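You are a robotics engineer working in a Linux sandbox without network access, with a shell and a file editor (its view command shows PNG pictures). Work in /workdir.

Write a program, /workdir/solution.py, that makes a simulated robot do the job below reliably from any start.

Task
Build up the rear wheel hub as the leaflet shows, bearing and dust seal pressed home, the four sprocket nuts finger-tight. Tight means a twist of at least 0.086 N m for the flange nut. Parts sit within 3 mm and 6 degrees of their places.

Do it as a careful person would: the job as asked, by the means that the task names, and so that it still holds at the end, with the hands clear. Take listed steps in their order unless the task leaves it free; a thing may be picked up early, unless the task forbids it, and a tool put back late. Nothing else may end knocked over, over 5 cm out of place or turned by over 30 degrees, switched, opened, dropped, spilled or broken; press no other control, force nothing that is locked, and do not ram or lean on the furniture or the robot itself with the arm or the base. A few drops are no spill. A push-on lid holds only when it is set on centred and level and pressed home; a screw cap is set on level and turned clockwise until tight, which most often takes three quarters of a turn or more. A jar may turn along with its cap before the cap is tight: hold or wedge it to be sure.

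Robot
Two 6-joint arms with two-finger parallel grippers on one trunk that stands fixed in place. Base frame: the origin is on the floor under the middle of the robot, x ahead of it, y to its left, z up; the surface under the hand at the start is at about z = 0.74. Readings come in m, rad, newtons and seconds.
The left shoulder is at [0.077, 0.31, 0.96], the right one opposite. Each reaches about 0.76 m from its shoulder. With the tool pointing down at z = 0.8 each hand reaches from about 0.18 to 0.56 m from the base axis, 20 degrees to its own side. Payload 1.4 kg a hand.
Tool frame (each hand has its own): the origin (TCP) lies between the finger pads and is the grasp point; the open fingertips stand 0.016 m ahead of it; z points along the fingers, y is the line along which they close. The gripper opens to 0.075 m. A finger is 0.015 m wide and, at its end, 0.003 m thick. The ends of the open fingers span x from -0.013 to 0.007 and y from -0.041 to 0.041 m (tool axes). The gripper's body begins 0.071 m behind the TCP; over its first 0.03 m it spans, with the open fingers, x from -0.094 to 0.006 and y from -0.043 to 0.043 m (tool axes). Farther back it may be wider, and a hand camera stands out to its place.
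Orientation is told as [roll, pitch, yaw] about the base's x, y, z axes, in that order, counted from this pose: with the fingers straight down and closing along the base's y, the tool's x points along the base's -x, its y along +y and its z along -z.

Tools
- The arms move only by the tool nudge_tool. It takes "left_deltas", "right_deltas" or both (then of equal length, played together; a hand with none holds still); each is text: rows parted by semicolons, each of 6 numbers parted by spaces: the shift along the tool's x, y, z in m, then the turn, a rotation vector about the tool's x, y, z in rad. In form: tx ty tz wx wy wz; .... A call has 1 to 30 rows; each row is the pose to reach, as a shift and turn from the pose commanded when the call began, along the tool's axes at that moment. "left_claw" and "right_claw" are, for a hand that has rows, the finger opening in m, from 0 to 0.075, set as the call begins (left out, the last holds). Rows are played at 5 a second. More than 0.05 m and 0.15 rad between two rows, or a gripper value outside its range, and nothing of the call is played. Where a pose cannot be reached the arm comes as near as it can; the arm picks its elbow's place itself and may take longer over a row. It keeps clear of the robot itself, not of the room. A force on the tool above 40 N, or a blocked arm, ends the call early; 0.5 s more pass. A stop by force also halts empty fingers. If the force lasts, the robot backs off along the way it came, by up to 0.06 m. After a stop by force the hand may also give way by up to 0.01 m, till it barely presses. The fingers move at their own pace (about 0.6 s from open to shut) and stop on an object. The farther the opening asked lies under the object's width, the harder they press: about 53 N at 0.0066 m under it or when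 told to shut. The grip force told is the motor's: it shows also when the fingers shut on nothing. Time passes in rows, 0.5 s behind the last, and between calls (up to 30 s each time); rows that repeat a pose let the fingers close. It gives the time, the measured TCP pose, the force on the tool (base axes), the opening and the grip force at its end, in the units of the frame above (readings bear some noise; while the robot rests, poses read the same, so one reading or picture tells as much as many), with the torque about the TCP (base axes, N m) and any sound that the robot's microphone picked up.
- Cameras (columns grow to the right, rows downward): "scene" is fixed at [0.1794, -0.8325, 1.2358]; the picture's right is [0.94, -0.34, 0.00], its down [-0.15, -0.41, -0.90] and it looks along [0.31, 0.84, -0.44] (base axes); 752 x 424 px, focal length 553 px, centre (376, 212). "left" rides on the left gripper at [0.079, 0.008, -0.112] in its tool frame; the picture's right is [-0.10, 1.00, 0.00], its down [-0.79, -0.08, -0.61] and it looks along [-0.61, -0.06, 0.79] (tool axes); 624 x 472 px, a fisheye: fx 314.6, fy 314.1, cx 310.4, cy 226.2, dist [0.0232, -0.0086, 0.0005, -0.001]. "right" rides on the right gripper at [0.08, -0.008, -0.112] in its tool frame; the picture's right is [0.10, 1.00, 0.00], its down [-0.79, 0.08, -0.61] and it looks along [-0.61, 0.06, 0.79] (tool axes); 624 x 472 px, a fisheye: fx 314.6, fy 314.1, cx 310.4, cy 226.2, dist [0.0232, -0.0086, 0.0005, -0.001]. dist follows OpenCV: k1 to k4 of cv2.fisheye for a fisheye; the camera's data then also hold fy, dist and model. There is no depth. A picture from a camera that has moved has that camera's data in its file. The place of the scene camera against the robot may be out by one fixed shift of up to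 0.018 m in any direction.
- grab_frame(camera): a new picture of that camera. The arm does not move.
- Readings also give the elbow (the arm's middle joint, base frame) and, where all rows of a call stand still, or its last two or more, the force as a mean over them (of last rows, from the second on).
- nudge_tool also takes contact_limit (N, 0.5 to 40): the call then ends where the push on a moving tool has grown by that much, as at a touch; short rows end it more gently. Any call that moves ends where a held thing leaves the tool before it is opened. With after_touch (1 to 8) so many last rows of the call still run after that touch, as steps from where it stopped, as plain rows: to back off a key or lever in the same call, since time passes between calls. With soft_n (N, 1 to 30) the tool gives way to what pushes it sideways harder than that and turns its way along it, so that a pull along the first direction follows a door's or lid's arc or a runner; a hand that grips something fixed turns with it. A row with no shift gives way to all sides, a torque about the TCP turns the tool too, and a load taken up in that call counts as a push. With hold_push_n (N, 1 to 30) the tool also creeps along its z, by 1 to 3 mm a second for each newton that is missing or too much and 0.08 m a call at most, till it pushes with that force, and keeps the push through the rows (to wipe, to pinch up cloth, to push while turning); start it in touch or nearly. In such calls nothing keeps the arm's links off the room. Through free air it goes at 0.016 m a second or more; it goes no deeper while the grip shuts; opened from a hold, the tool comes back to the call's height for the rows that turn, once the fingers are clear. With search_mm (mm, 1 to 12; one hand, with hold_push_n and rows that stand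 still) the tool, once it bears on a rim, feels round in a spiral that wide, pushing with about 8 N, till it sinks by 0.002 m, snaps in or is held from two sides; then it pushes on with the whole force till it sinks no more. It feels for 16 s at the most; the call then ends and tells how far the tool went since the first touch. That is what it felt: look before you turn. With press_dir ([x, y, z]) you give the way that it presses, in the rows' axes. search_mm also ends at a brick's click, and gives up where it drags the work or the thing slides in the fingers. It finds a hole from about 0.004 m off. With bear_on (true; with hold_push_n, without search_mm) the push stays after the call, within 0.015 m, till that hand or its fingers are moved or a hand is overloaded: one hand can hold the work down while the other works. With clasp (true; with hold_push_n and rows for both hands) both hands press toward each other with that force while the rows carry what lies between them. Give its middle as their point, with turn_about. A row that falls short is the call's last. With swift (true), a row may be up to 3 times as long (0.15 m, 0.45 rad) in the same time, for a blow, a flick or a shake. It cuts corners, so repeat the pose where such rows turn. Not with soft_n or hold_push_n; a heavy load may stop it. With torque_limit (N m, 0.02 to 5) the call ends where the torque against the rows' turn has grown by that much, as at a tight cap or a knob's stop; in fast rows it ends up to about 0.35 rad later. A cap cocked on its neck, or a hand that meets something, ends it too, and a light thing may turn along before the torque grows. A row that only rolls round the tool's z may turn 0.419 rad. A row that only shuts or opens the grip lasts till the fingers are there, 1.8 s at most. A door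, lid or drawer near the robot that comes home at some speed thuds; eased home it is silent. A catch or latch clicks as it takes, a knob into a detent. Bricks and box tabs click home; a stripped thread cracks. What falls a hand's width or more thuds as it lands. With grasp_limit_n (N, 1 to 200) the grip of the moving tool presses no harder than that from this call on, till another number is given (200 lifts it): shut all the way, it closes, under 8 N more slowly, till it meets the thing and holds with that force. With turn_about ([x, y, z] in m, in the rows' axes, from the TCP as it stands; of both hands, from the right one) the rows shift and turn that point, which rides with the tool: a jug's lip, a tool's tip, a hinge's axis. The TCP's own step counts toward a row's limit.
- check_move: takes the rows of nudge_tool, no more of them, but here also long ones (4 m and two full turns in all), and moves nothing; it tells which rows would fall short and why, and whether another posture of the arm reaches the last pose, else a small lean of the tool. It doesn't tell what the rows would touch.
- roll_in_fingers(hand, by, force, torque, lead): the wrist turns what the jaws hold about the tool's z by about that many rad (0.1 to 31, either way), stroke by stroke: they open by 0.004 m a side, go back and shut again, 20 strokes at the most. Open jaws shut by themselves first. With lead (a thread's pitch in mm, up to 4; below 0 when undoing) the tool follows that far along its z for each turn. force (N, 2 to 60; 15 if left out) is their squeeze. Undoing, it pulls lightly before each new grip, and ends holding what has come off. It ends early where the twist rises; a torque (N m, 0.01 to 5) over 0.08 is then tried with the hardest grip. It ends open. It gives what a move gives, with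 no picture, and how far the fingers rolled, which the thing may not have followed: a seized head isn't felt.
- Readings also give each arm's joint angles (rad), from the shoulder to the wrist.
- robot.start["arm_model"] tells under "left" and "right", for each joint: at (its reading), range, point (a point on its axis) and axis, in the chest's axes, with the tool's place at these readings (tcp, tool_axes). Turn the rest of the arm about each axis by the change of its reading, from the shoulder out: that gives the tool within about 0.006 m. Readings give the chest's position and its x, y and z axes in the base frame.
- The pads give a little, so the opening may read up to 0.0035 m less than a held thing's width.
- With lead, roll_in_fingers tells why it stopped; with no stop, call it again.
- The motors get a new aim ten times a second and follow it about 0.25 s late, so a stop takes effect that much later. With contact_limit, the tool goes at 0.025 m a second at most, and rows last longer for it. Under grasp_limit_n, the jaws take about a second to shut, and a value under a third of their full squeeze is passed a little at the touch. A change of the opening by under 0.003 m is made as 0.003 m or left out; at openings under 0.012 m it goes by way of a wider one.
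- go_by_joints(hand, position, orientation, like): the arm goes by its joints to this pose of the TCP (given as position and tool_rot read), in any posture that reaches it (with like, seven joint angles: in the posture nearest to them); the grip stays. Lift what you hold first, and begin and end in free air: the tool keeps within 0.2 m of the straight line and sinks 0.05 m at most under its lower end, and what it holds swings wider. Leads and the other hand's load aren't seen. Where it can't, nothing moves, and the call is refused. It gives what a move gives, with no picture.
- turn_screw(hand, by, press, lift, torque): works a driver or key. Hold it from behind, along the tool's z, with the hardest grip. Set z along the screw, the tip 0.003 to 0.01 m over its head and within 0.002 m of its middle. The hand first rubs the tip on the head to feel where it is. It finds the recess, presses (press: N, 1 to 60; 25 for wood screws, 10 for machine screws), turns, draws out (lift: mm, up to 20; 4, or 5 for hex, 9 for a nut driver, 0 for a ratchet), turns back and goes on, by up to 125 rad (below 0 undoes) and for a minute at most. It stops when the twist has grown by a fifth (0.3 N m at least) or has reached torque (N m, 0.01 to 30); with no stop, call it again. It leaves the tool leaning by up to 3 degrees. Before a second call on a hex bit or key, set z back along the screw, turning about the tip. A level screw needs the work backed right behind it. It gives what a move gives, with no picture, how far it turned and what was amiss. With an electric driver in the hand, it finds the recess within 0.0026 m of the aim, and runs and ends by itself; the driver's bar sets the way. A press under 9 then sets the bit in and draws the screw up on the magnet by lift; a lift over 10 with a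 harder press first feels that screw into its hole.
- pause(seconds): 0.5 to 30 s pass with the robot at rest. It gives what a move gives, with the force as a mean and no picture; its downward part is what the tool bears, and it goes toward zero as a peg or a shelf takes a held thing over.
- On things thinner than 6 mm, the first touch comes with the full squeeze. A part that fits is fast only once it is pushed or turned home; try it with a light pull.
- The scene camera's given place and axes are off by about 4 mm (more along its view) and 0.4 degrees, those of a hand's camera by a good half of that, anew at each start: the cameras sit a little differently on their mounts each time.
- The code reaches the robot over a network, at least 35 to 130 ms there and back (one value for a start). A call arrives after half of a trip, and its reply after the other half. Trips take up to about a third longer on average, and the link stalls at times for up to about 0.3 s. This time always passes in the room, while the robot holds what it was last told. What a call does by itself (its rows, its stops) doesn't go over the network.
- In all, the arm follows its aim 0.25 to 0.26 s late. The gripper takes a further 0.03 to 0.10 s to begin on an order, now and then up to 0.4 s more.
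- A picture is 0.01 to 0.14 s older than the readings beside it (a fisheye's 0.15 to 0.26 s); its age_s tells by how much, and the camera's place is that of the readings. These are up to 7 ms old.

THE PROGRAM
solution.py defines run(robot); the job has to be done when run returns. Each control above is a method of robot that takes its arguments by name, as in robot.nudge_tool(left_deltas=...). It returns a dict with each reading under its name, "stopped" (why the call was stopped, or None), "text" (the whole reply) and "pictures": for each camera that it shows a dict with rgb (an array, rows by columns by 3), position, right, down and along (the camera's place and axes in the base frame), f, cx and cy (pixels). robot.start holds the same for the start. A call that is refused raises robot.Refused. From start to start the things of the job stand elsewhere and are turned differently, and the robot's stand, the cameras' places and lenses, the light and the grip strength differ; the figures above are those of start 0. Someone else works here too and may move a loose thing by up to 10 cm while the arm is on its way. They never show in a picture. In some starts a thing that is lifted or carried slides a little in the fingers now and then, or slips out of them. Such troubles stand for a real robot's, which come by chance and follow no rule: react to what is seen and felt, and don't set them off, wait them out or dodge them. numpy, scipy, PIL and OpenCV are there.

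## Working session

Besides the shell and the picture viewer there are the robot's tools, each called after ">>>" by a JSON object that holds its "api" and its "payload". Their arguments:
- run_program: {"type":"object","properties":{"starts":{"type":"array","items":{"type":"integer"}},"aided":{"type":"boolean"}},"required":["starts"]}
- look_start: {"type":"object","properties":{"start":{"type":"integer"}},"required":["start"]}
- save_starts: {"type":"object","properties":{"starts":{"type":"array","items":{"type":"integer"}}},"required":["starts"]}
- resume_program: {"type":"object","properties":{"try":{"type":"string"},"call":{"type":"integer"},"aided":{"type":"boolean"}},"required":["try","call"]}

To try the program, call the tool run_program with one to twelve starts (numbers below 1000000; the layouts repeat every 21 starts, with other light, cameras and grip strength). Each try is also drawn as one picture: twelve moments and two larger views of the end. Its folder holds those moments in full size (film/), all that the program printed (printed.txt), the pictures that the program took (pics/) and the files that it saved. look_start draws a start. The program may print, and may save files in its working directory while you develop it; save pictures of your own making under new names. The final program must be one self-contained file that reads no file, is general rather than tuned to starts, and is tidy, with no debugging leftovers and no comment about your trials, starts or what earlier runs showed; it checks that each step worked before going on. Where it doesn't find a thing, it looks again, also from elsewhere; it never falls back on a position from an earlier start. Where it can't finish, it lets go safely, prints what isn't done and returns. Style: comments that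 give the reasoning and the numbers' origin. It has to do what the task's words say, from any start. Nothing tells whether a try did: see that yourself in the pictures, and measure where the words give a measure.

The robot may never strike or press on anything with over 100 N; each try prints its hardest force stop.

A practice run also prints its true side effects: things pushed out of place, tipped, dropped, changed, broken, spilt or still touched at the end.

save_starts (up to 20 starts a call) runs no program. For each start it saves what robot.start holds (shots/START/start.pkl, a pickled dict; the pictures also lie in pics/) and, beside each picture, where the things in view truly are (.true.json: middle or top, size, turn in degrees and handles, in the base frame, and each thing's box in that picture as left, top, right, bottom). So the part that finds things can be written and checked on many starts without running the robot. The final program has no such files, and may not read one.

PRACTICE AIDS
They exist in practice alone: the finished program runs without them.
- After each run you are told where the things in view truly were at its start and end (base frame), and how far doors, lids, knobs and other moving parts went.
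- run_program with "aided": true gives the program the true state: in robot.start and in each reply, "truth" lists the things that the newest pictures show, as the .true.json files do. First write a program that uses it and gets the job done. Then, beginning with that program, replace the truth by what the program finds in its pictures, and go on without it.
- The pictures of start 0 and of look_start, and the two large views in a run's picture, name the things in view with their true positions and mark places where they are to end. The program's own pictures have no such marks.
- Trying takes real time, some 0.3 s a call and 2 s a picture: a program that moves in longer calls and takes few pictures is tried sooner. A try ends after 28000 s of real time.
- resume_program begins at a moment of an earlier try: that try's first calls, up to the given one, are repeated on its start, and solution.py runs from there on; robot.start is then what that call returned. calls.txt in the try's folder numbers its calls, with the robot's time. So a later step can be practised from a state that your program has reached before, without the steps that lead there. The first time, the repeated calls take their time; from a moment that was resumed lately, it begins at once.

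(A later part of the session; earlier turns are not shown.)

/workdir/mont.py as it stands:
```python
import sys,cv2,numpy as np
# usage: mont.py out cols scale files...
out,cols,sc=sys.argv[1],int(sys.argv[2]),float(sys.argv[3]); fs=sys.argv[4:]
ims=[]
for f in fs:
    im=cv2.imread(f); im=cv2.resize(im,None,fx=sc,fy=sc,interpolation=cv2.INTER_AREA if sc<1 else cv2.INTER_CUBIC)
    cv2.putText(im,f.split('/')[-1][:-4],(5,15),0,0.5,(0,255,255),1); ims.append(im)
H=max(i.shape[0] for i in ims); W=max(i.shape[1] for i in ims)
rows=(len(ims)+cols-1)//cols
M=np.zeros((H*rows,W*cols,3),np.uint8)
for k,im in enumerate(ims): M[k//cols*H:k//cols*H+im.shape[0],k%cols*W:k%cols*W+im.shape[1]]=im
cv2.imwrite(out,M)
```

```bash
cd /workdir; cat dev/log.py | cut -c1-260; ls runs/040_start13/d | head -80 | tr '\n' ' '
```

```text
# ---- development logger (never part of the final program)
import pickle, os, traceback, io
np.set_printoptions(precision=3,suppress=True,linewidth=200)
DEV=dict(n=0,t=0,truth=[],pic=0,step=0,job=None)
def W(*a):
    with open('log.txt','a') as f: print('#%d t%.0f'%(DEV['n'],DEV['t']),*a,file=f)
def mm(v): return '['+' '.join('%.1f'%x for x in np.ravel(v)*1e3)+']'
def six(v): return '['+' '.join('%.1f'%x for x in v*([1e3]*3+[57.3]*3))+']'
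def extra(r): return ' | '.join(l for l in r['text'].split('\n') if not l.startswith(('time','left_','right_','chest','stops so far')) and 'joints allow' not in l and l)
class Spy:
    def __init__(s,robot): s.robot=robot; s.start=robot.start; s.Refused=robot.Refused
    def __getattr__(s,k):
        def f(**a):
            try: r=getattr(s.robot,k)(**a)
            except s.Refused as e: W('REFUSED',k,e); raise
            DEV['n']+=1; DEV['t']=r.get('time',DEV['t'])
            if k=='grab_frame': DEV['truth']=r.get('truth') or []
            elif extra(r) and 'go_by' not in k: W('  said:',extra(r)[:200])
            return r
        return f
def draw(view,items,name=None,half=None,size=400):
    pts=[]
    for shape,pose,*o in items:
        e=view.seen_edges(shape,pose,o[0] if o else ())
        if len(e)==0: continue
        _,px,n,_=view.trace(e,pose); m,c=view.nearest_edges(px,n,2); pts.append(np.c_[px,(abs(m)<.6)&(c>.5)])
    pts=np.vstack(pts) if pts else np.array([[312,230,0.]])
    c=(pts[:,:2].max(0)+pts[:,:2].min(0))/2; hw=half or max(45,np.ptp(pts[:,:2],axis=0).max()/2+15); sc=size/2/hw
    M=np.array([[sc,0,size/2-c[0]*sc],[0,sc,size/2-c[1]*sc]]); im=cv2.warpAffine(view.rgb[...,::-1].copy(),M,(size,size),flags=cv2.INTER_CUBIC)
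    for u in pts: cv2.circle(im,tuple(int(v) for v in (u[:2]@M[:,:2].T+M[:,2])*16),14,(0,255,0) if u[2] else (0,0,255),-1,cv2.LINE_AA,4)
    if name:
        os.makedirs('d',exist_ok=True); cv2.putText(im,name,(3,14),0,.5,(0,255,255),1); cv2.imwrite('d/'+name+'.jpg',im,[1,88])
    return im
class Pk(pickle.Pickler):
    def persistent_id(s,o):
        if isinstance(o,Spy): return 'robot'
        if isinstance(o,(Kind,Shape)):
            for k,v in globals().items():
                if v is o: return k
            for K in KINDS:
                for i,P in enumerate(K.postures):
                    if o is P or o is P.shape: return 'KINDS[%d].postures[%d]'%(KINDS.index(K),i)+('' if o is P else '.shape')
        if isinstance(o,type) and o.__name__=='Refused': return 'refused'
        if isinstance(o,type) and globals().get(o.__name__) is o and o.__name__ in('Job','Hand','Bench','Part','View','Fit','Arm','Calibration'): return o.__name__
def dump(name,o):
    with open(name,'wb') as f: Pk(f).dump(o)
def load(name,robot=None):
    class U(pickle.Unpickler):
        def persistent_load(s,k): return robot if k=='robot' else getattr(robot,'Refused',None) if k=='refused' else eval(k)
    return U(open(name,'rb')).load()
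def keep(tag,view,**o):
    os.makedirs('k',exist_ok=True); v=View.__new__(View); v.__dict__={k:x for k,x in view.__dict__.items() if k not in('image','grain','colours','past_hand','arm')}
    dump('k/%04d_%s.pkl'%(DEV['n'],tag),dict(view=v,truth=DEV['truth'],**o))
TN=dict(sprocket='chain')
def true_of(kind,near):
    L=[t for t in DEV['truth'] if TN.get(kind.name,kind.name) in t['name'] and not(kind.name=='sprocket' and 'carrier' in t['name'])]
    if L:
        t=min(L,key=lambda t:length(np.array(t['centre'][:2])-near[:2])); return np.array([*t['centre'][:2],t['foot_top_z'][0]]),t
    return None,None
def true_rel(part_kind,pose):
    J=DEV['job']; b,_=true_of(J.base.kind,J.base.pose[:3,3])
    if b is None: return ''
    p,t=true_of(part_kind,pose[:3,3]+b-J.base.pose[:3,3])
    return '' if p is None else 'TRUE-est %s h%.0f'%(mm((p-b)-(pose[:3,3]-J.base.pose[:3,3])),1e3*np.ptp(t['foot_top_z']))
def LOG(tag,*a):
    J=DEV['job']; name='%04d_%s'%(DEV['n'],tag)
    if tag in('ferry','drag','fetch','flip'):
        p=a[0]; W(tag,p.part.kind.name,p.hand.side,'lean %.2f cost %.2f'%(np.arccos(min(1,-p.grasp[2,2])),p.cost),mm(p.part.pose[:2,3]),'->',mm(p.goal[:2,3]))
    elif tag=='gauge':
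        rel,held,base,view,hand=a; W(tag,six(rel),'m %.2f %.2f'%(held.match,base.match),'w%.1f'%(hand.opening()*1e3),true_rel(hand.part.kind,held.pose))
        draw(view,[(hand.part.shape,held.pose,J.bench.around(J.base.pose)),(J.base.shape,J.base.pose,J.bench.around(J.base.pose,J.base)+[(hand.part.shape,held.pose)])],name); keep(tag,view,held=hand.part,fit=held,parts=J.bench.parts,base=J.base)
    elif tag=='height':
        part,h,fit,view=a; W(tag,part.kind.name,'%.1f tilt %.1f m %.2f'%(h*1e3,tilt_of(inverse(J.base.pose)@fit.pose)/DEG,fit.match),true_rel(part.kind,fit.pose))
        draw(view,[(part.shape,fit.pose,J.bench.around(part.pose,part))],name); keep(tag,view,part=part,parts=J.bench.parts,base=J.base)
    elif tag=='identify':
        views,kinds,guess,fits,ev=a
        if len(kinds)>1 and max(f.match for f in fits.ravel())>.45:
            p,t=true_of(kinds[0],guess[:3,3]); W(tag,kinds[0].name,mm(guess[:2,3]),'->',np.argmax(ev),np.round(ev),[round(float(max(f.match for f in e)),2) for e in fits],'TRUE',t and (mm(p-guess[:3,3]),t.get('tilt'),'h%.0f'%(1e3*np.ptp(t['foot_top_z']))))
            best=fits[np.argmax(ev)]; v=J.bench.best_views(views,kinds[0],guess)[0]; draw(v,[(kinds[np.argmax(ev)].shape,best[0].pose)],name+'%d'%(guess[1,3]*1e3)); keep(tag+'%d'%(guess[1,3]*1e3),v,guess=guess,sort=kinds[0],parts=J.bench.parts)
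    elif tag=='patch':
        if J.bench.dropped and a[2]>.35: W(tag,a[0],mm(a[1]),'s %.2f m %.2f'%a[2:])
    elif tag=='base':
        view,fit,others,held=a; d=offset(J.base.pose,fit.pose)
        if fit.match<.5 or (not held and (length(d[:3])>.004 or abs(d[5])>.02)): W('  base m %.2f'%fit.match,six(d)); draw(view,[(J.base.shape,fit.pose,others)],name); keep(tag,view,parts=J.bench.parts,base=J.base,others=others)
    elif tag=='sight':
        part,view,m,old=a; (m<.6 or length(offset(old,part.pose)[:3])>.0025) and W(tag,part.kind.name,'m %.2f moved'%m,six(offset(old,part.pose)),'z %.1f'%(1e3*(part.pose[2,3]-TABLE))); draw(view,[(part.shape,part.pose)],name)
    elif tag=='grip':
        hand,view,fit,grasp=a; W(tag,'w%.1f m %.2f'%(hand.opening()*1e3,fit.match),'off',six(offset(np.eye(4),grasp@hand.grip))); draw(view,[(hand.part.shape,fit.pose)],name)
    elif tag=='arrive':
        h,P=a
        with open('arrive.txt','a') as f: _print(DEV['n'],int(h.side=='left'),h.part.kind.weight if h.part else 0,h.arrivals,*np.r_[P[:3,3],offset(h.pose(),P),h.trim].round(5),file=f)
    elif tag=='held':
        hand,view,fit,guess=a
        if length(offset(guess,fit.pose)[:3])>.001 or fit.match<.55: W('  held m %.2f slid'%fit.match,six(offset(guess,fit.pose))); draw(view,[(hand.part.shape,fit.pose)],name)
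    elif tag in('circle','press','stroke','miss'): W(tag,*[six(x) if isinstance(x,np.ndarray) else '%.4g'%x if isinstance(x,float) else x for x in a])
    else: W(tag,*['%.4g'%x if isinstance(x,float) else x for x in a])
def upgrade(job):
    fresh=Job(job.hands[0].robot)
    for o,f in [(job,fresh),(job.bench,fresh.bench),*zip(job.hands,fresh.hands)]:
        for k,v in f.__dict__.items(): o.__dict__.setdefault(k,v)
_print=print
def print(*a,**k):
    if not k: W('>>',*a)
    if k or not str(a[0]).startswith('Done'): _print(*[str(x)[:110] for x in a] if not k else a,**k)
def run(robot):
    R=Spy(robot); cfg=eval(open('/workdir/dev/cfg.txt').read())
    if cfg.get('resume'):
        S=load(cfg['resume'],R); job=S['job']; DEV.update(n=S['n'],step=S['step']); job.refusal=R.Refused; upgrade(job); exec(cfg.get('fix',''))
    else: job=Job(R)
    DEV['job']=job; left=[s for s in job.steps()[DEV['step']:cfg.get('until')] if s[0] not in cfg.get('skip',())]
    try:
        while left and job.persevere(left[0][1]):
            print('Done:',left.pop(0)[0]); DEV['step']+=1
            r=job.hands[0].readings; r.pop('pictures',None); dump('ck%02d.pkl'%DEV['step'],dict(job=job,n=DEV['n'],step=DEV['step'])); W('CHECKPOINT',DEV['step'])
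        job.persevere(job.withdraw)
    except Exception: _print(traceback.format_exc()[-700:]); W(traceback.format_exc())
    print('Not done: '+left[0][0] if left else 'ALL DONE','t=%.0f'%DEV['t'])
_run=run
def run(robot):
    cfg=eval(open('/workdir/dev/cfg.txt').read())
    if not cfg.get('exp'): return _run(robot)
    R=Spy(robot)
    if cfg.get('resume'): S=load(cfg['resume'],R); job=S['job']; DEV.update(n=S['n'],step=S['step']); job.refusal=R.Refused; upgrade(job)
    else: job=Job(R)
    DEV['job']=job; g=dict(globals(),job=job,R=R); exec(open('/workdir/dev/'+cfg['exp']).read(),g)
0060_sight.jpg 0062_sight.jpg 0064_sight.jpg 0066_sight.jpg 0068_sight.jpg 0070_sight.jpg 0072_grip.jpg 0085_sight.jpg 0087_sight.jpg 0089_sight.jpg 0091_sight.jpg 0093_grip.jpg 0107_sight.jpg 0109_sight.jpg 0111_sight.jpg 0113_sight.jpg 0115_sight.jpg 0117_grip.jpg 0124_sight.jpg 0130_sight.jpg 0132_sight.jpg 0134_sight.jpg 0136_grip.jpg 0142_sight.jpg 0148_sight.jpg 0150_sight.jpg 0152_sight.jpg 0154_grip.jpg 0171_sight.jpg 0173_sight.jpg 0175_sight.jpg 0177_grip.jpg 0181_gauge.jpg 0183_gauge.jpg 0185_gauge.jpg 0188_gauge.jpg 0247_sight.jpg 0249_sight.jpg 0251_sight.jpg 0253_sight.jpg 0255_sight.jpg 0257_sight.jpg 0259_sight.jpg 0263_sight.jpg 0265_sight.jpg 0267_sight.jpg 0269_grip.jpg 0286_sight.jpg 0288_sight.jpg 0290_sight.jpg 0292_grip.jpg 0296_gauge.jpg 0298_gauge.jpg 0300_gauge.jpg 0302_gauge.jpg 0305_gauge.jpg 0307_gauge.jpg 0309_gauge.jpg 0311_gauge.jpg 0313_gauge.jpg 0316_gauge.jpg 0318_gauge.jpg 0320_gauge.jpg 0323_gauge.jpg 0325_gauge.jpg 0327_gauge.jpg 0329_gauge.jpg 0332_gauge.jpg 0334_gauge.jpg 0336_gauge.jpg 0338_gauge.jpg 0340_gauge.jpg 0343_gauge.jpg 0345_gauge.jpg 0347_gauge.jpg 0349_gauge.jpg 0351_gauge.jpg 0354_gauge.jpg 0368_identify-397.jpg 0368_sight.jpg 
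```

```bash
cd /workdir; cat src/b_shapes.py | cut -c1-200; cat src/c_view.py | cut -c1-200
```

```text
# ---------------------------------------------------------------- shapes
# Dimensions are in millimetres, measured on the parts; z counts from a part's foot.

def arc(radius, z, start=0.0, end=2 * np.pi, at=(0, 0)):
    """Points about 2 mm apart on a level arc, each with the step to the next one."""
    count = max(int(abs(end - start) * max(radius / 2, 3.5)), 2)
    angle = start + (end - start) * (np.arange(count) + 0.5) / count
    cos, sin, pace = np.cos(angle), np.sin(angle), radius * (end - start) / count
    return np.c_[at[0] + radius * cos, at[1] + radius * sin, np.full(count, z), -sin * pace, cos * pace, 0 * cos]


def line(start, end):
    start, run = np.array(start, float), np.subtract(end, start)
    count = max(int(length(run) / 1.5), 2)
    return np.c_[start + run * (np.arange(count)[:, None] + 0.5) / count, np.tile(run / count, (count, 1))]


def mirrored(*edges):
    edges = np.vstack(edges)
    return np.vstack([edges, edges * [1, -1, 1, 1, -1, 1]])


def repeated(times, *edges):
    edges = np.vstack(edges).reshape(-1, 3)
    return np.vstack([apply(turn(z=2 * np.pi * k / times), edges).reshape(-1, 6) for k in range(times)])


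def within(value, low, high):
    # The margin keeps an edge from being hidden by the faces that meet in it.
    return (value > low + 0.25) & (value < high - 0.25)


def rings(x, y, z, *sections):
    """Whether points lie in any of the rings (inner radius, outer radius, bottom, top)."""
    radius = np.hypot(x, y)
    return np.any([within(radius, a, b) & within(z, c, d) for a, b, c, d in sections], axis=0)


def folded(x, y):
    """Maps a shape with the symmetry of a square onto its first eighth."""
    return np.maximum(abs(x), abs(y)), np.minimum(abs(x), abs(y))


class Shape:
    """Sharp edges, upright cylinders (x, y, radius, bottom, top) and a test for `inside`, all at the pose `lie`."""

    def __init__(self, edges, solid, barrels=(), lie=np.eye(4)):
        self.sharp, self.solid, self.barrels, self.lie = np.vstack(edges), solid, barrels, lie
        self.points = apply(lie, self.sharp[:, :3] * MM)
        self.radius, self.height = length(self.points[:, :2]).max(), self.points[:, 2].max()

    def set_on_bench(self, rotation):
        """The rotation, with the shift that centres the turned shape and has it touch the bench."""
        points = apply(rotation, self.points)
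        low, high = points.min(axis=0), points.max(axis=0)
        return shift(*-(low + high)[:2] / 2, -low[2]) @ rotation

    def contains(self, points):
        return self.solid(*np.moveaxis(apply(inverse(self.lie), points) / MM, -1, 0))

    def outline(self, eye):
        """The sharp edges and, as seen from `eye`, the flanks of the cylinders."""
        edges = [self.sharp]
        for x, y, radius, low, high in self.barrels:
            toward = apply(inverse(self.lie), eye)[:2] / MM - (x, y)
            half = np.arccos(min(radius / length(toward), 1))
            for angle in heading(toward) + np.array([-half, half]):
                foot = x + radius * np.cos(angle), y + radius * np.sin(angle)
                edges.append(line((*foot, low), (*foot, high)))
        edges = np.vstack(edges) * MM
        return np.c_[apply(self.lie, edges[:, :3]), edges[:, 3:] @ self.lie[:3, :3].T]


def fingers(opening):
    """Both fingers in the tool's frame: wedges with a straight front and a slanting back."""
    half = opening / MM / 2
    corners = [(6, half + 2.9, 16), (6, half + 7.64, -10.7), (6, half + 15.2, -29)]
    edges = mirrored(line(*corners[:2]), line(*corners[1:]), line((-6.45, half, 16), (-37.3, half + 1.33, -19)),
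                     line((4, half, 16), (-5.5, half, 16)), line((6, half + 0.5, 16), (6, half + 2, 16)))
    return Shape([edges], lambda x, y, z: np.zeros(x.shape, bool))


def hand(opening):
    """The fingers and the rail above them, a little oversize, as something that hides other things."""
    def solid(x, y, z):
        rise, out = 16 - z, abs(y) - opening / MM / 2
        thick = np.maximum(3.9 + 0.18 * rise, -2.4 + 0.42 * rise)
        finger = (rise > -0.7) & (x < 6.8) & (x > -7.5 - 0.95 * rise) & (out > -0.7) & (out < thick)
        return finger | ((rise > 74) & (x < 7) & (abs(y) < 65))
    return Shape([line((0, 0, -60), (0, 0, 16))], solid)


def hub_solid(x, y, z):
    rib = (folded(x, y)[1] < 2.35) & rings(x, y, z, (19, 60, 0, 59.1))
    return rib | rings(x, y, z, (56.3, 60.5, 0, 62), (10, 60, 0, 37.8), (57, 72, 46.5, 50.3), (57, 72, 4, 8),
                       (18.9, 24, 0, 61.5), (10, 24, 0, 49.7))


HUB = Shape([arc(72, 50.3), arc(72, 46.5), arc(60.5, 62), arc(56.3, 62), arc(56.3, 37.8),
             arc(24, 61.5), arc(18.9, 61.5), arc(18.9, 49.7), arc(10, 49.7),
             repeated(4, mirrored(line((27, 2.6, 59.1), (54, 2.6, 59.1))))], hub_solid)

STUD = 45 / np.sqrt(2)
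STUDS = [(STUD, STUD), (-STUD, STUD), (-STUD, -STUD), (STUD, -STUD)]


def carrier_solid(x, y, z):
    stud = rings(abs(x) - STUD, abs(y) - STUD, z, (-1, 4, 19, 40))
    return stud | rings(x, y, z, (5.9, 58, 18, 23.8), (20.1, 25.8, 19, 36.6), (5.9, 25, 19, 29.1))


CARRIER = Shape([arc(57.9, 23.8), arc(57.9, 18), arc(25.8, 36.6), arc(20.1, 36.6), arc(20.1, 29.1), arc(5.9, 29.1),
                 repeated(4, arc(2.9, 41, at=STUDS[0]))], carrier_solid, [(*at, 3.95, 24.5, 39.5) for at in STUDS])


def sprocket_solid(x, y, z):
    x, y = folded(x, y)
    return rings(x, y, z, (26.4, 71, 0, 6)) & (np.hypot(x - 50, y) > 9.1) & (np.hypot(x - STUD, y - STUD) > 4.6)


SPROCKET = Shape([edge for z in (0, 6) for edge in (
    arc(26.4, z), repeated(4, arc(4.4, z, at=STUDS[0]), arc(8.9, z, at=(50, 0))))], sprocket_solid)

# The carrier with the sprocket on it, whose holes show the turn when nuts hide the studs.
CROWN = Shape([CARRIER.sharp, arc(26.4, 30.3), repeated(4, arc(8.9, 30.3, at=(50, 0)))],
              lambda x, y, z: carrier_solid(x, y, z) | sprocket_solid(x, y, z - 24.3), CARRIER.barrels)


POCKET = 37.5                    # from the hub's axis to the middle of a damper in its pocket


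def damper_shape(scale=1.0):
    """Two lobes on a thin bridge, curved about the axis of the hub that they fit; x runs through the slot."""
    inner, outer, slot, end, top = 24.7, 55.3, 4.55, 2.85, 22
    span = {r: (np.arcsin(slot / r), np.pi / 4 - np.arcsin(end / r)) for r in (inner, outer)}
    corner = lambda r, k, z: (r * np.cos(span[r][k]), r * np.sin(span[r][k]), z)
    edges = [line(corner(inner, 0, top), corner(outer, 0, top))]
    for z in (0, top):
        edges += [arc(inner, z, *span[inner]), arc(outer, z, *span[outer]), line(corner(inner, 1, z), corner(outer, 1, z))]
    edges += [line(corner(r, k, 3), corner(r, k, top)) for r in span for k in (0, 1)]

    def solid(x, y, z):
        x = x + POCKET
        return rings(x, y, z, (inner, outer, 0, top)) & ((x - abs(y)) / np.sqrt(2) > end + 0.3) & ((abs(y) > slot + 0.3) | (z < 2))
    middle = np.array([0, 0, top / 2, 0, 0, 0])
    return Shape([(mirrored(*edges) - [POCKET, 0, 0, 0, 0, 0] - middle) * scale + middle],
                 lambda x, y, z: solid(x / scale, y / scale, (z - top / 2) / scale + top / 2))


def bush(inner, outer, top, *marks):
    """A plain ring; `marks` are the radii of further circles on its top."""
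    return Shape([arc(r, z) for r in (inner, outer) for z in (0, top)] + [arc(r, top) for r in marks],
                 lambda x, y, z: rings(x, y, z, (inner, outer, 0, top)), [(0, 0, outer, 0, top)])


def nut_solid(x, y, z):
    flat = np.hypot(x, y) * np.cos(wrapped(np.arctan2(y, x), np.pi / 3))
    return ((flat < 6.25) & rings(x, y, z, (4.1, 9, 0, 12))) | rings(x, y, z, (4.1, 8.6, 0, 1.2))


DAMPER = damper_shape()
TUBE = bush(5.85, 9.45, 33.6)
BEARING = bush(5.85, 18.3, 12, 8.95, 15.25)
SEAL = bush(11.8, 19.6, 6.5)
COLLAR = bush(5.95, 11.2, 22)
NUT = Shape([arc(4.1, 12), arc(4.1, 0), arc(8.6, 0.5),
             repeated(6, line((6.5, -3, 12), (6.5, 3, 12)), line((6.5, 3.75, 3), (6.5, 3.75, 11)))], nut_solid)


# ---------------------------------------------------------------- pictures and the fitting of shapes to them

SIGHT_STEPS = np.r_[np.arange(1.2, 20, 1.0), np.arange(20, 130, 2.0)] * MM


def camera_pose(picture):
    left, _, right = np.linalg.svd(np.c_[picture["right"], picture["down"], picture["along"]])
    return rigid(left @ right, picture["position"])


class Fit:
    """Where a shape was found, what the picture alone tells of that, and how well its edges matched."""

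    def __init__(self, pose, weight, match, extent):
        self.pose, self.weight, self.match, self.extent = pose, weight, match, extent


class View:
    """A picture of a hand's fisheye camera, taken at the joint readings `joints`."""

    def __init__(self, picture, arm, joints, opening):
        self.rgb, self.arm, self.joints, self.opening = picture["rgb"], arm, joints, opening
        self.focal = np.array([picture["f"], picture["fy"]])
        self.centre = np.array([picture["cx"], picture["cy"]])
        self.bend = np.r_[np.asarray(picture["dist"])[::-1], 1]
        self.image = cv2.GaussianBlur(self.rgb.astype(np.float32), (0, 0), 0.6)
        self.locate()

    def locate(self):
        """Takes up the arm's newest calibration."""
        self.tool = self.arm.true_pose(self.joints)
        self.camera = self.tool @ self.arm.mount()
        self.eye, self.to_camera = self.camera[:3, 3], inverse(self.camera)

    def grain(self):
        """The picture's gradients as complex numbers, squared so that they don't tell which side is the brighter."""
        blurred = cv2.GaussianBlur(self.image, (0, 0), 1.2)
        slope = (cv2.Sobel(blurred, -1, 1, 0) + 1j * cv2.Sobel(blurred, -1, 0, 1)) / 8
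        slope = np.take_along_axis(slope, abs(slope).argmax(axis=2)[..., None], 2)[..., 0]
        return (slope ** 2 / (abs(slope) ** 2 + 4)).astype(np.complex64)

    def colours(self):
        """Masks of the materials. Tones are logarithms counted from the bench's wood, which cancels light and cast."""
        red, green, blue = np.moveaxis(np.log(self.image + 4), -1, 0)
        tone, warmth = np.dstack([red - green, blue - green, green]), (red - blue) * (green > 3.5)
        red, blue, light = np.moveaxis(tone - np.median(tone[warmth >= 0.75 * np.percentile(warmth, 85)], axis=0), -1, 0)
        plain = (blue - red > 0.22) & (red > -0.45)
        return {"wood": (abs(red) < 0.07) & (abs(blue) < 0.09), "plain": plain,
                "black": plain & (light < -0.25), "grey": plain & (light > -0.45),
                "brass": (blue < -0.1) & (blue + red < -0.15) & (red > -0.3), "red": red > 0.35, "green": red < -0.45}

    def past_hand(self):
        """A mask of the pixels that show something else than the hand and the lens's dark corners."""
        rows, columns = self.rgb.shape[:2]
        pixels = np.stack(np.meshgrid(np.arange(4, columns, 8), np.arange(4, rows, 8)), -1)
        blind = self.behind_hand(self.eye + self.rays(pixels.reshape(-1, 2))).reshape(pixels.shape[:2])
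        blind |= length((pixels - self.centre) / self.focal) > 1.05
        return cv2.resize(cv2.dilate(np.uint8(blind), np.ones((3, 3))), (columns, rows), interpolation=cv2.INTER_NEAREST) == 0

    def project(self, points):
        points = apply(self.to_camera, points)
        aside = length(points[..., :2]) + 1e-12
        angle = np.arctan2(aside, points[..., 2])
        scale = angle * np.polyval(self.bend, np.minimum(angle, 1.5) ** 2) / aside
        return points[..., :2] * scale[..., None] * self.focal + self.centre

    def rays(self, pixels):
        flat = (pixels - self.centre) / self.focal
        angle = bent = length(flat) + 1e-12
        for _ in range(4):
            angle = bent / np.polyval(self.bend, angle ** 2)
        rays = np.concatenate([flat * (np.sin(angle) / bent)[..., None], np.cos(angle)[..., None]], -1)
        return rays @ self.camera[:3, :3].T

    def in_frame(self, pixels, margin=5):
        return np.all((pixels > margin) & (pixels < np.array(self.rgb.shape[1::-1]) - 1 - margin), axis=-1)

    def hidden(self, points, things):
        """Which points lie behind any of the (shape, pose) pairs."""
        toward = self.eye - points
        sight = points[:, None] + (toward / length(toward)[:, None])[:, None] * SIGHT_STEPS[:, None]
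        hidden = np.zeros(len(points), bool)
        for shape, pose in things:
            hidden |= shape.contains(apply(inverse(pose), sight)).any(axis=1)
        return hidden

    def behind_hand(self, points):
        toward = self.eye - points
        # The hand lies between 0.06 and 0.2 m from its camera.
        ranges = np.minimum(np.arange(0.06, 0.2, 1.5 * MM), length(toward)[:, None] - MM)
        sight = self.eye - (toward / length(toward)[:, None])[:, None] * ranges[..., None]
        return hand(self.opening).contains(apply(inverse(self.tool), sight)).any(axis=1)

    def seen_edges(self, shape, pose, others, past_hand=True):
        """The shape's edges, in its own frame, that nothing hides."""
        edges = shape.outline(apply(inverse(pose), self.eye))
        edges = edges[self.in_frame(self.project(apply(pose, edges[:, :3])))]
        points = apply(pose, edges[:, :3])
        hidden = self.hidden(points, [(shape, pose), *others])
        return edges[~(hidden | self.behind_hand(points))] if past_hand else edges[~hidden]

    def trace(self, edges, pose):
        """Points, pixels, the unit normals there and the pixels that each point stands for."""
        points = apply(pose, edges[:, :3])
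        pixels = self.project(points)
        along = self.project(points + edges[:, 3:] @ pose[:3, :3].T * 0.1) - pixels
        extent = length(along) + 1e-9
        return points, pixels, along[:, ::-1] * [-1, 1] / extent[:, None], extent * 10

    def nearest_edges(self, pixels, normals, reach):
        """How far along each normal the likeliest step in colour lies, and its contrast."""
        steps = np.arange(-reach - 1, reach + 1.01, 0.5)
        colours = 0
        for aside in (-1, 0, 1):
            spots = (pixels + aside * normals[:, ::-1] * [-1, 1])[:, None] + normals[:, None] * steps[:, None]
            colours = colours + cv2.remap(self.image, spots.astype(np.float32), None, cv2.INTER_CUBIC) / 3
        slope = length(colours[:, 2:] - colours[:, :-2])
        before, here, after, steps = slope[:, :-2], slope[:, 1:-1], slope[:, 2:], steps[2:-2]
        merit = np.where((here >= before) & (here > after), np.sqrt(here) * np.exp(-(steps / reach) ** 2), 0)
        best = np.arange(len(merit)), merit.argmax(axis=1)
        peak = 0.25 * (before[best] - after[best]) / np.minimum(before[best] - 2 * here[best] + after[best], -1e-6)
        brightness = colours[:, 2:-2][best].mean(axis=1)
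        return steps[best[1]] + np.clip(peak, -0.5, 0.5), (merit[best] > 0) * here[best] / (3 + 0.03 * brightness)

    def fit(self, shape, guess, doubt, others=(), reach=4, past_hand=True):
        """Moves the shape from `guess` (standard deviations `doubt`) until its edges lie on the picture's."""
        pose, prior = guess, np.diag(1 / doubt ** 2)
        reaches = [r for r in (12, 9, 7, 5, 4, 3) if r <= reach] + [2.5, 2, 2, 1.5, 1.5]
        for count, reach in enumerate(reaches):
            if count in (0, len(reaches) - 3):
                edges = self.seen_edges(shape, pose, others, past_hand)
            if len(edges) < 8:
                return Fit(guess, np.zeros((6, 6)), 0.0, 0.0)
            points, pixels, normals, extent = self.trace(edges, pose)
            miss, contrast = self.nearest_edges(pixels, normals, reach)
            slopes = np.stack([((self.project(points + 1e-5 * axis) - pixels) * normals).sum(1) for axis in np.eye(3)], 1) / 1e-5
            jacobian = np.c_[slopes, np.cross(points - pose[:3, 3], slopes)]
            # An edge is good to a quarter of a pixel over stretches of 15 pixels: about one unit of weight a pixel.
            weights = extent * np.minimum(contrast, 1) / (1 + (miss / (0.3 * reach)) ** 2) * min(1, (2 / reach) ** 2)
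            weight, pull = jacobian.T @ (jacobian * weights[:, None]), jacobian.T @ (weights * miss)
            # Blur and chamfers blunt a part's apparent size by some 0.15 mm, and so the range that follows from it.
            ray = np.r_[pose[:3, 3] - self.eye, 0, 0, 0] * 0.15 * MM / shape.radius
            keep = np.eye(6) - np.outer(weight @ ray, ray) / (1 + ray @ weight @ ray)
            weight, pull = keep @ weight, keep @ pull
            pose = moved(pose, np.linalg.solve(weight + prior, pull - prior @ offset(guess, pose)))
        hits = np.minimum(contrast, 1) * np.exp(-(miss / 0.8) ** 2)
        return Fit(pose, weight, np.average(hits, weights=extent), extent.sum())

    def slide(self, shape, pose, radius, others=(), past_hand=True):
        """The pose swung about the camera, by up to `radius` pixels, to where its edges match best."""
        edges = self.seen_edges(shape, pose, others, past_hand)
        if len(edges) < 8:
            return pose
        points, pixels, normals, extent = self.trace(edges, pose)
        field, score = np.pad(self.grain, radius), 0
        for (u, v), normal, size in zip(np.round(pixels).astype(int), normals, extent):
            score = score + size * (field[v:v + 2 * radius + 1, u:u + 2 * radius + 1] * complex(normal[0], -normal[1]) ** 2).real
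        best = np.array(np.unravel_index(score.argmax(), score.shape)[::-1]) - radius
        ray = points.mean(axis=0) - self.eye
        slopes = [self.project(self.eye + ray + 1e-5 * np.cross(axis, ray)) - self.project(self.eye + ray) for axis in np.eye(3)]
        swing = np.linalg.pinv(np.transpose(slopes) / 1e-5, rcond=1e-3) @ best
        return shift(*self.eye) @ turn(*swing) @ shift(*-self.eye) @ pose

    def seek(self, shape, guess, pixels, yaws, ranges=(1,), others=()):
        """The best fit within so many pixels of a poor guess, from starts at these further turns and shares of its range."""
        starts = [shift(*(guess[:3, 3] - self.eye) * (share - 1)) @ guess @ turn(z=yaw) for share in ranges for yaw in yaws]
        fits = [self.fit(shape, self.slide(shape, start, pixels, others), spread(20, 20, 4, 6), others, reach=9) for start in starts]
        return self.fit(shape, max(fits, key=lambda fit: fit.match).pose, spread(20, 20, 4, 6), others)
```

```bash
cd /workdir; D=runs/040_start13/d; python mont.py v/m.png 4 1 $D/0181_gauge.jpg $D/0185_gauge.jpg $D/0188_gauge.jpg $D/0247_sight.jpg $D/0302_gauge.jpg $D/0305_gauge.jpg $D/0354_gauge.jpg $D/0397_gauge.jpg
```

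```text
(no output)
```

View /workdir/v/m.png

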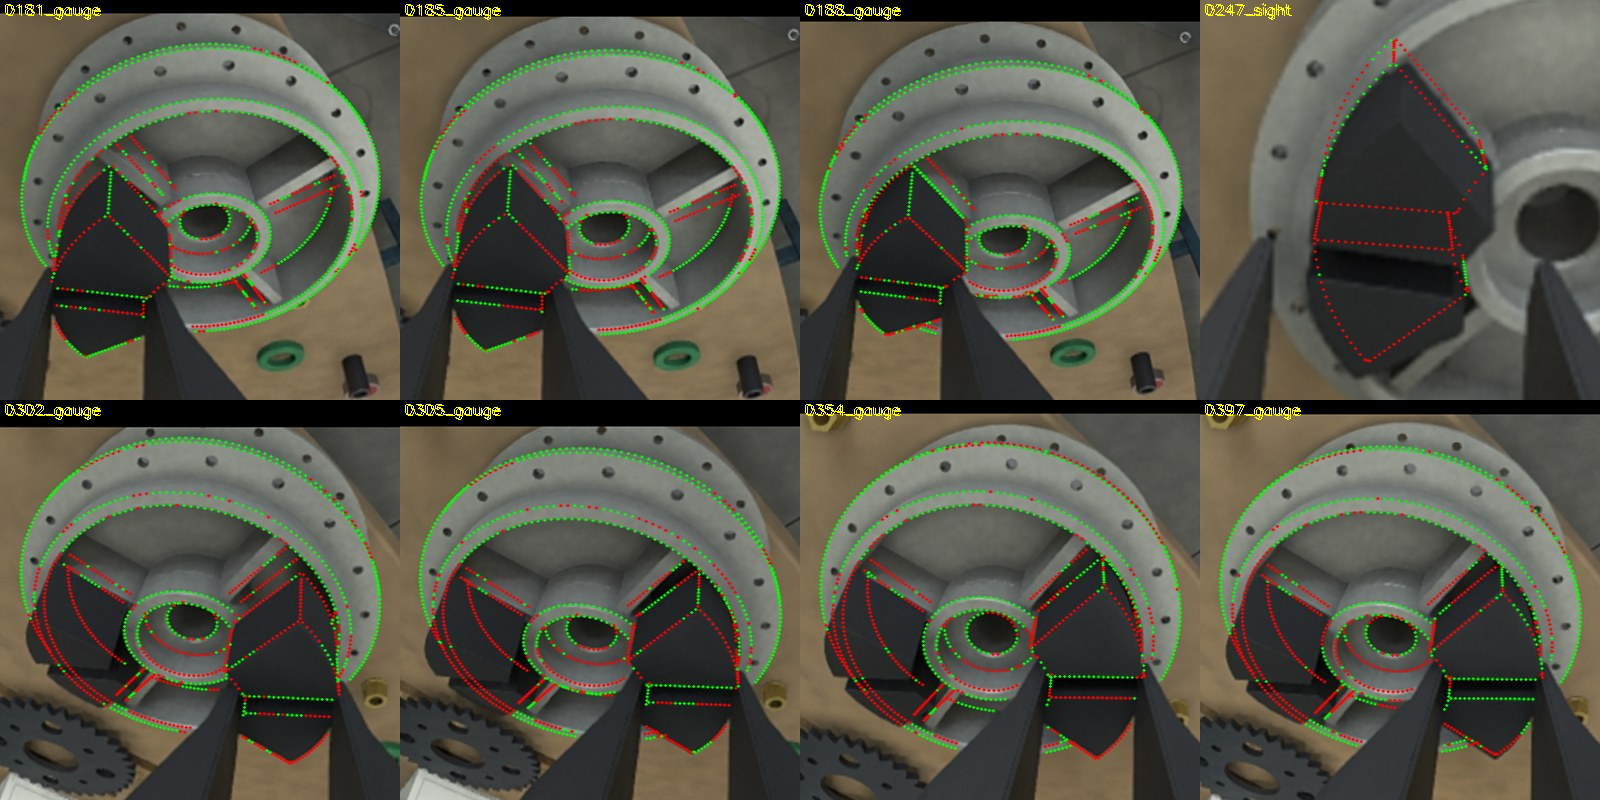

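```bash
cd /workdir; grep -vE 'find|patch|miss|stroke|circle' runs/040_start12/log.txt | awk '/Done: sprocket/{f=1} f' | cut -c1-200 | head -70
```

```text
#272 t436 >> Done: sprocket
#272 t436 CHECKPOINT 6
#273 t437 fetch seal left lean 0.00 cost 0.38 [492.1 290.9] -> [386.6 -41.9]
#280 t454 sight seal m 0.72 moved [-2.8 1.1 1.7 0.0 0.0 -0.0] z 1.7
#284 t459 sight seal m 0.58 moved [0.4 -1.0 2.5 0.0 0.0 -0.1] z 2.5
#290 t466 grip w9.5 m 0.32 off [1.5 0.1 0.5 -0.2 -0.3 0.5]
#290 t466 FORCED 3.5 3.8
#294 t474   held m 0.65 slid [-2.2 -0.5 0.6 -0.7 -0.0 -0.2]
#294 t474 gauge [2.2 -2.9 52.4 -0.0 -0.3 -0.2] m 0.65 0.62 w9.5 TRUE-est [-0.4 0.6 1.6] h8
#296 t476 gauge [2.2 0.9 45.9 0.5 -0.2 -0.2] m 0.69 0.59 w9.5 TRUE-est [-0.1 0.7 1.1] h8
#298 t478 gauge [0.1 -0.4 42.2 0.0 0.2 0.1] m 0.66 0.59 w9.5 TRUE-est [-0.5 0.2 0.8] h8
#301 t481 gauge [0.3 1.1 37.0 0.4 -0.4 0.1] m 0.70 0.56 w9.5 TRUE-est [-0.8 0.0 1.0] h8
#302 t483   said: stopped in row 2 (left hand): the force on the tool passed its limit at 40 N (the readings are from after the stop); the commanded pose is now the measured one
#302 t483 >> Setback: stopped in row 2 (left hand): the force on the tool passed its limit at 40 N (the readings are from after the stop); the commanded pose is now the measured one
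#304 t485 ferry damper left lean 0.00 cost 0.19 [507.1 39.9] -> [400.0 180.0]
#308 t498 sight damper m 0.78 moved [-2.5 3.3 -0.7 0.0 0.0 0.1] z -0.7
#308 t498 sight bearing m 0.75 moved [-2.4 3.8 0.4 0.0 0.0 0.4] z 0.4
#308 t498 sight collar m 0.65 moved [-2.8 0.4 -0.2 0.0 0.0 0.0] z -0.2
#314 t505 grip w31.9 m 0.73 off [0.7 0.9 2.4 0.5 0.1 -3.9]
#323 t521 ferry collar left lean 0.00 cost 0.09 [443.9 83.3] -> [460.0 240.0]
#327 t530 sight tube m 0.72 moved [-2.3 1.8 0.4 0.0 0.0 -0.4] z 0.4
#333 t536 grip w21.7 m 0.61 off [-0.4 0.1 0.1 -0.3 -0.3 -0.4]
#342 t552 ferry nut right lean 0.00 cost 0.08 [360.5 -199.4] -> [360.0 -240.0]
#355 t574 grip w12.2 m 0.77 off [-0.6 -0.2 1.3 0.1 0.2 1.6]
#364 t589 ferry damper left lean 0.00 cost 0.08 [400.4 178.7] -> [400.0 320.0]
#375 t609 grip w31.9 m 0.38 off [-0.3 0.3 1.0 -0.4 1.0 -1.5]
#379 t615   held m 0.51 slid [0.3 -0.1 0.3 0.3 0.8 -1.9]
#384 t624 ferry bearing right lean 0.56 cost 0.70 [586.7 -8.9] -> [480.0 -180.0]
#393 t642 sight bearing m 0.56 moved [-0.3 0.5 0.3 0.0 0.0 0.1] z 0.3
#395 t644 grip w35.0 m 0.55 off [-0.0 0.2 0.1 0.4 0.0 0.2]
#404 t661 ferry bearing right lean 0.00 cost 0.04 [481.4 -181.0] -> [460.0 -220.0]
#408 t669 sight bearing m 0.78 moved [-2.7 1.1 0.0 0.0 0.0 0.1] z 0.0
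#414 t676 grip w35.0 m 0.74 off [-1.1 -1.1 -0.4 0.2 -0.2 -0.6]
#423 t690 ferry bearing right lean 0.00 cost 0.04 [459.9 -221.0] -> [440.0 -260.0]
#435 t707 grip w35.3 m 0.73 off [-0.7 -0.6 -0.2 0.2 -0.2 0.6]
#444 t721 >> Setback: no way to bring the seal
#445 t722 ferry nut right lean 0.00 cost 0.05 [360.2 -241.0] -> [360.0 -300.0]
#449 t730 sight nut m 0.19 moved [0.0 0.0 0.0 0.0 0.0 0.0] z 0.0
#449 t730 >> Setback: the nut isn't where it was
#453 t734 identify nut [330.0 -307.5] -> 0 [49. 38. 16.] [0.75, 0.65, 0.53] TRUE ('[5.0 6.5 0.0]', 0, 'h12')
#453 t734 ferry bearing right lean 0.00 cost 0.04 [440.8 -259.3] -> [400.0 -260.0]
#462 t749 grip w35.0 m 0.74 off [-0.1 -0.1 0.7 0.6 -0.1 0.2]
#471 t764 ferry bearing right lean 0.00 cost 0.04 [397.8 -261.3] -> [400.0 -220.0]
#481 t778 grip w35.0 m 0.75 off [-0.3 -0.3 -0.4 0.4 -0.1 0.2]
#486 t785   said: stopped in row 4 (right hand): the held thing left the tool; the commanded pose is now the measured one
#486 t785 >> Setback: the bearing slipped out of the fingers
#492 t792 ferry bearing right lean 0.00 cost 0.04 [426.6 -218.3] -> [420.0 -260.0]
#501 t806 grip w35.0 m 0.71 off [0.2 -0.0 -0.6 0.0 -0.5 -0.4]
#510 t820 ferry bearing right lean 0.00 cost 0.04 [420.6 -259.4] -> [380.0 -240.0]
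#520 t835 grip w35.0 m 0.70 off [0.9 0.1 0.7 0.2 -0.5 0.2]
#529 t849 ferry bearing right lean 0.00 cost 0.04 [381.0 -239.3] -> [420.0 -220.0]
#541 t866 grip w35.0 m 0.75 off [-0.0 -0.0 0.2 0.2 -0.4 0.5]
#550 t880 ferry bearing right lean 0.00 cost 0.04 [421.2 -219.3] -> [420.0 -260.0]
#560 t894 grip w35.0 m 0.70 off [-1.0 -0.3 -0.6 -0.2 -0.3 0.0]
#569 t908 ferry bearing right lean 0.00 cost 0.04 [421.0 -259.7] -> [380.0 -240.0]
#579 t924 grip w35.0 m 0.73 off [0.5 0.1 -0.0 0.2 -0.6 0.8]
#588 t938 ferry bearing right lean 0.00 cost 0.04 [381.0 -239.2] -> [420.0 -220.0]
#600 t954 grip w35.0 m 0.73 off [0.6 0.1 0.4 0.2 -0.5 1.9]
#609 t969 ferry bearing right lean 0.00 cost 0.04 [420.2 -219.9] -> [420.0 -260.0]
#619 t983 grip w35.3 m 0.70 off [0.7 0.1 0.4 0.5 -0.6 1.3]
#628 t998 >> Setback: no way to bring the seal
#629 t999 ferry bearing right lean 0.00 cost 0.04 [420.1 -260.3] -> [420.0 -220.0]
#639 t1013 grip w35.3 m 0.75 off [1.0 0.2 1.5 0.5 -0.7 0.1]
#648 t1028 ferry bearing right lean 0.00 cost 0.04 [420.8 -219.9] -> [420.0 -260.0]
#658 t1042 grip w35.0 m 0.72 off [-0.5 -0.1 0.2 0.2 -0.4 0.0]
#667 t1056 ferry bearing right lean 0.00 cost 0.04 [422.1 -260.1] -> [420.0 -220.0]
#677 t1071 grip w35.0 m 0.73 off [-0.1 -0.0 -0.3 0.2 -0.5 0.3]
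#686 t1086 ferry bearing right lean 0.00 cost 0.04 [420.8 -219.9] -> [420.0 -260.0]
#696 t1100 grip w35.3 m 0.73 off [0.8 0.2 0.2 0.3 -0.3 0.2]
#705 t1114 ferry bearing right lean 0.00 cost 0.04 [420.3 -260.3] -> [420.0 -220.0]
```

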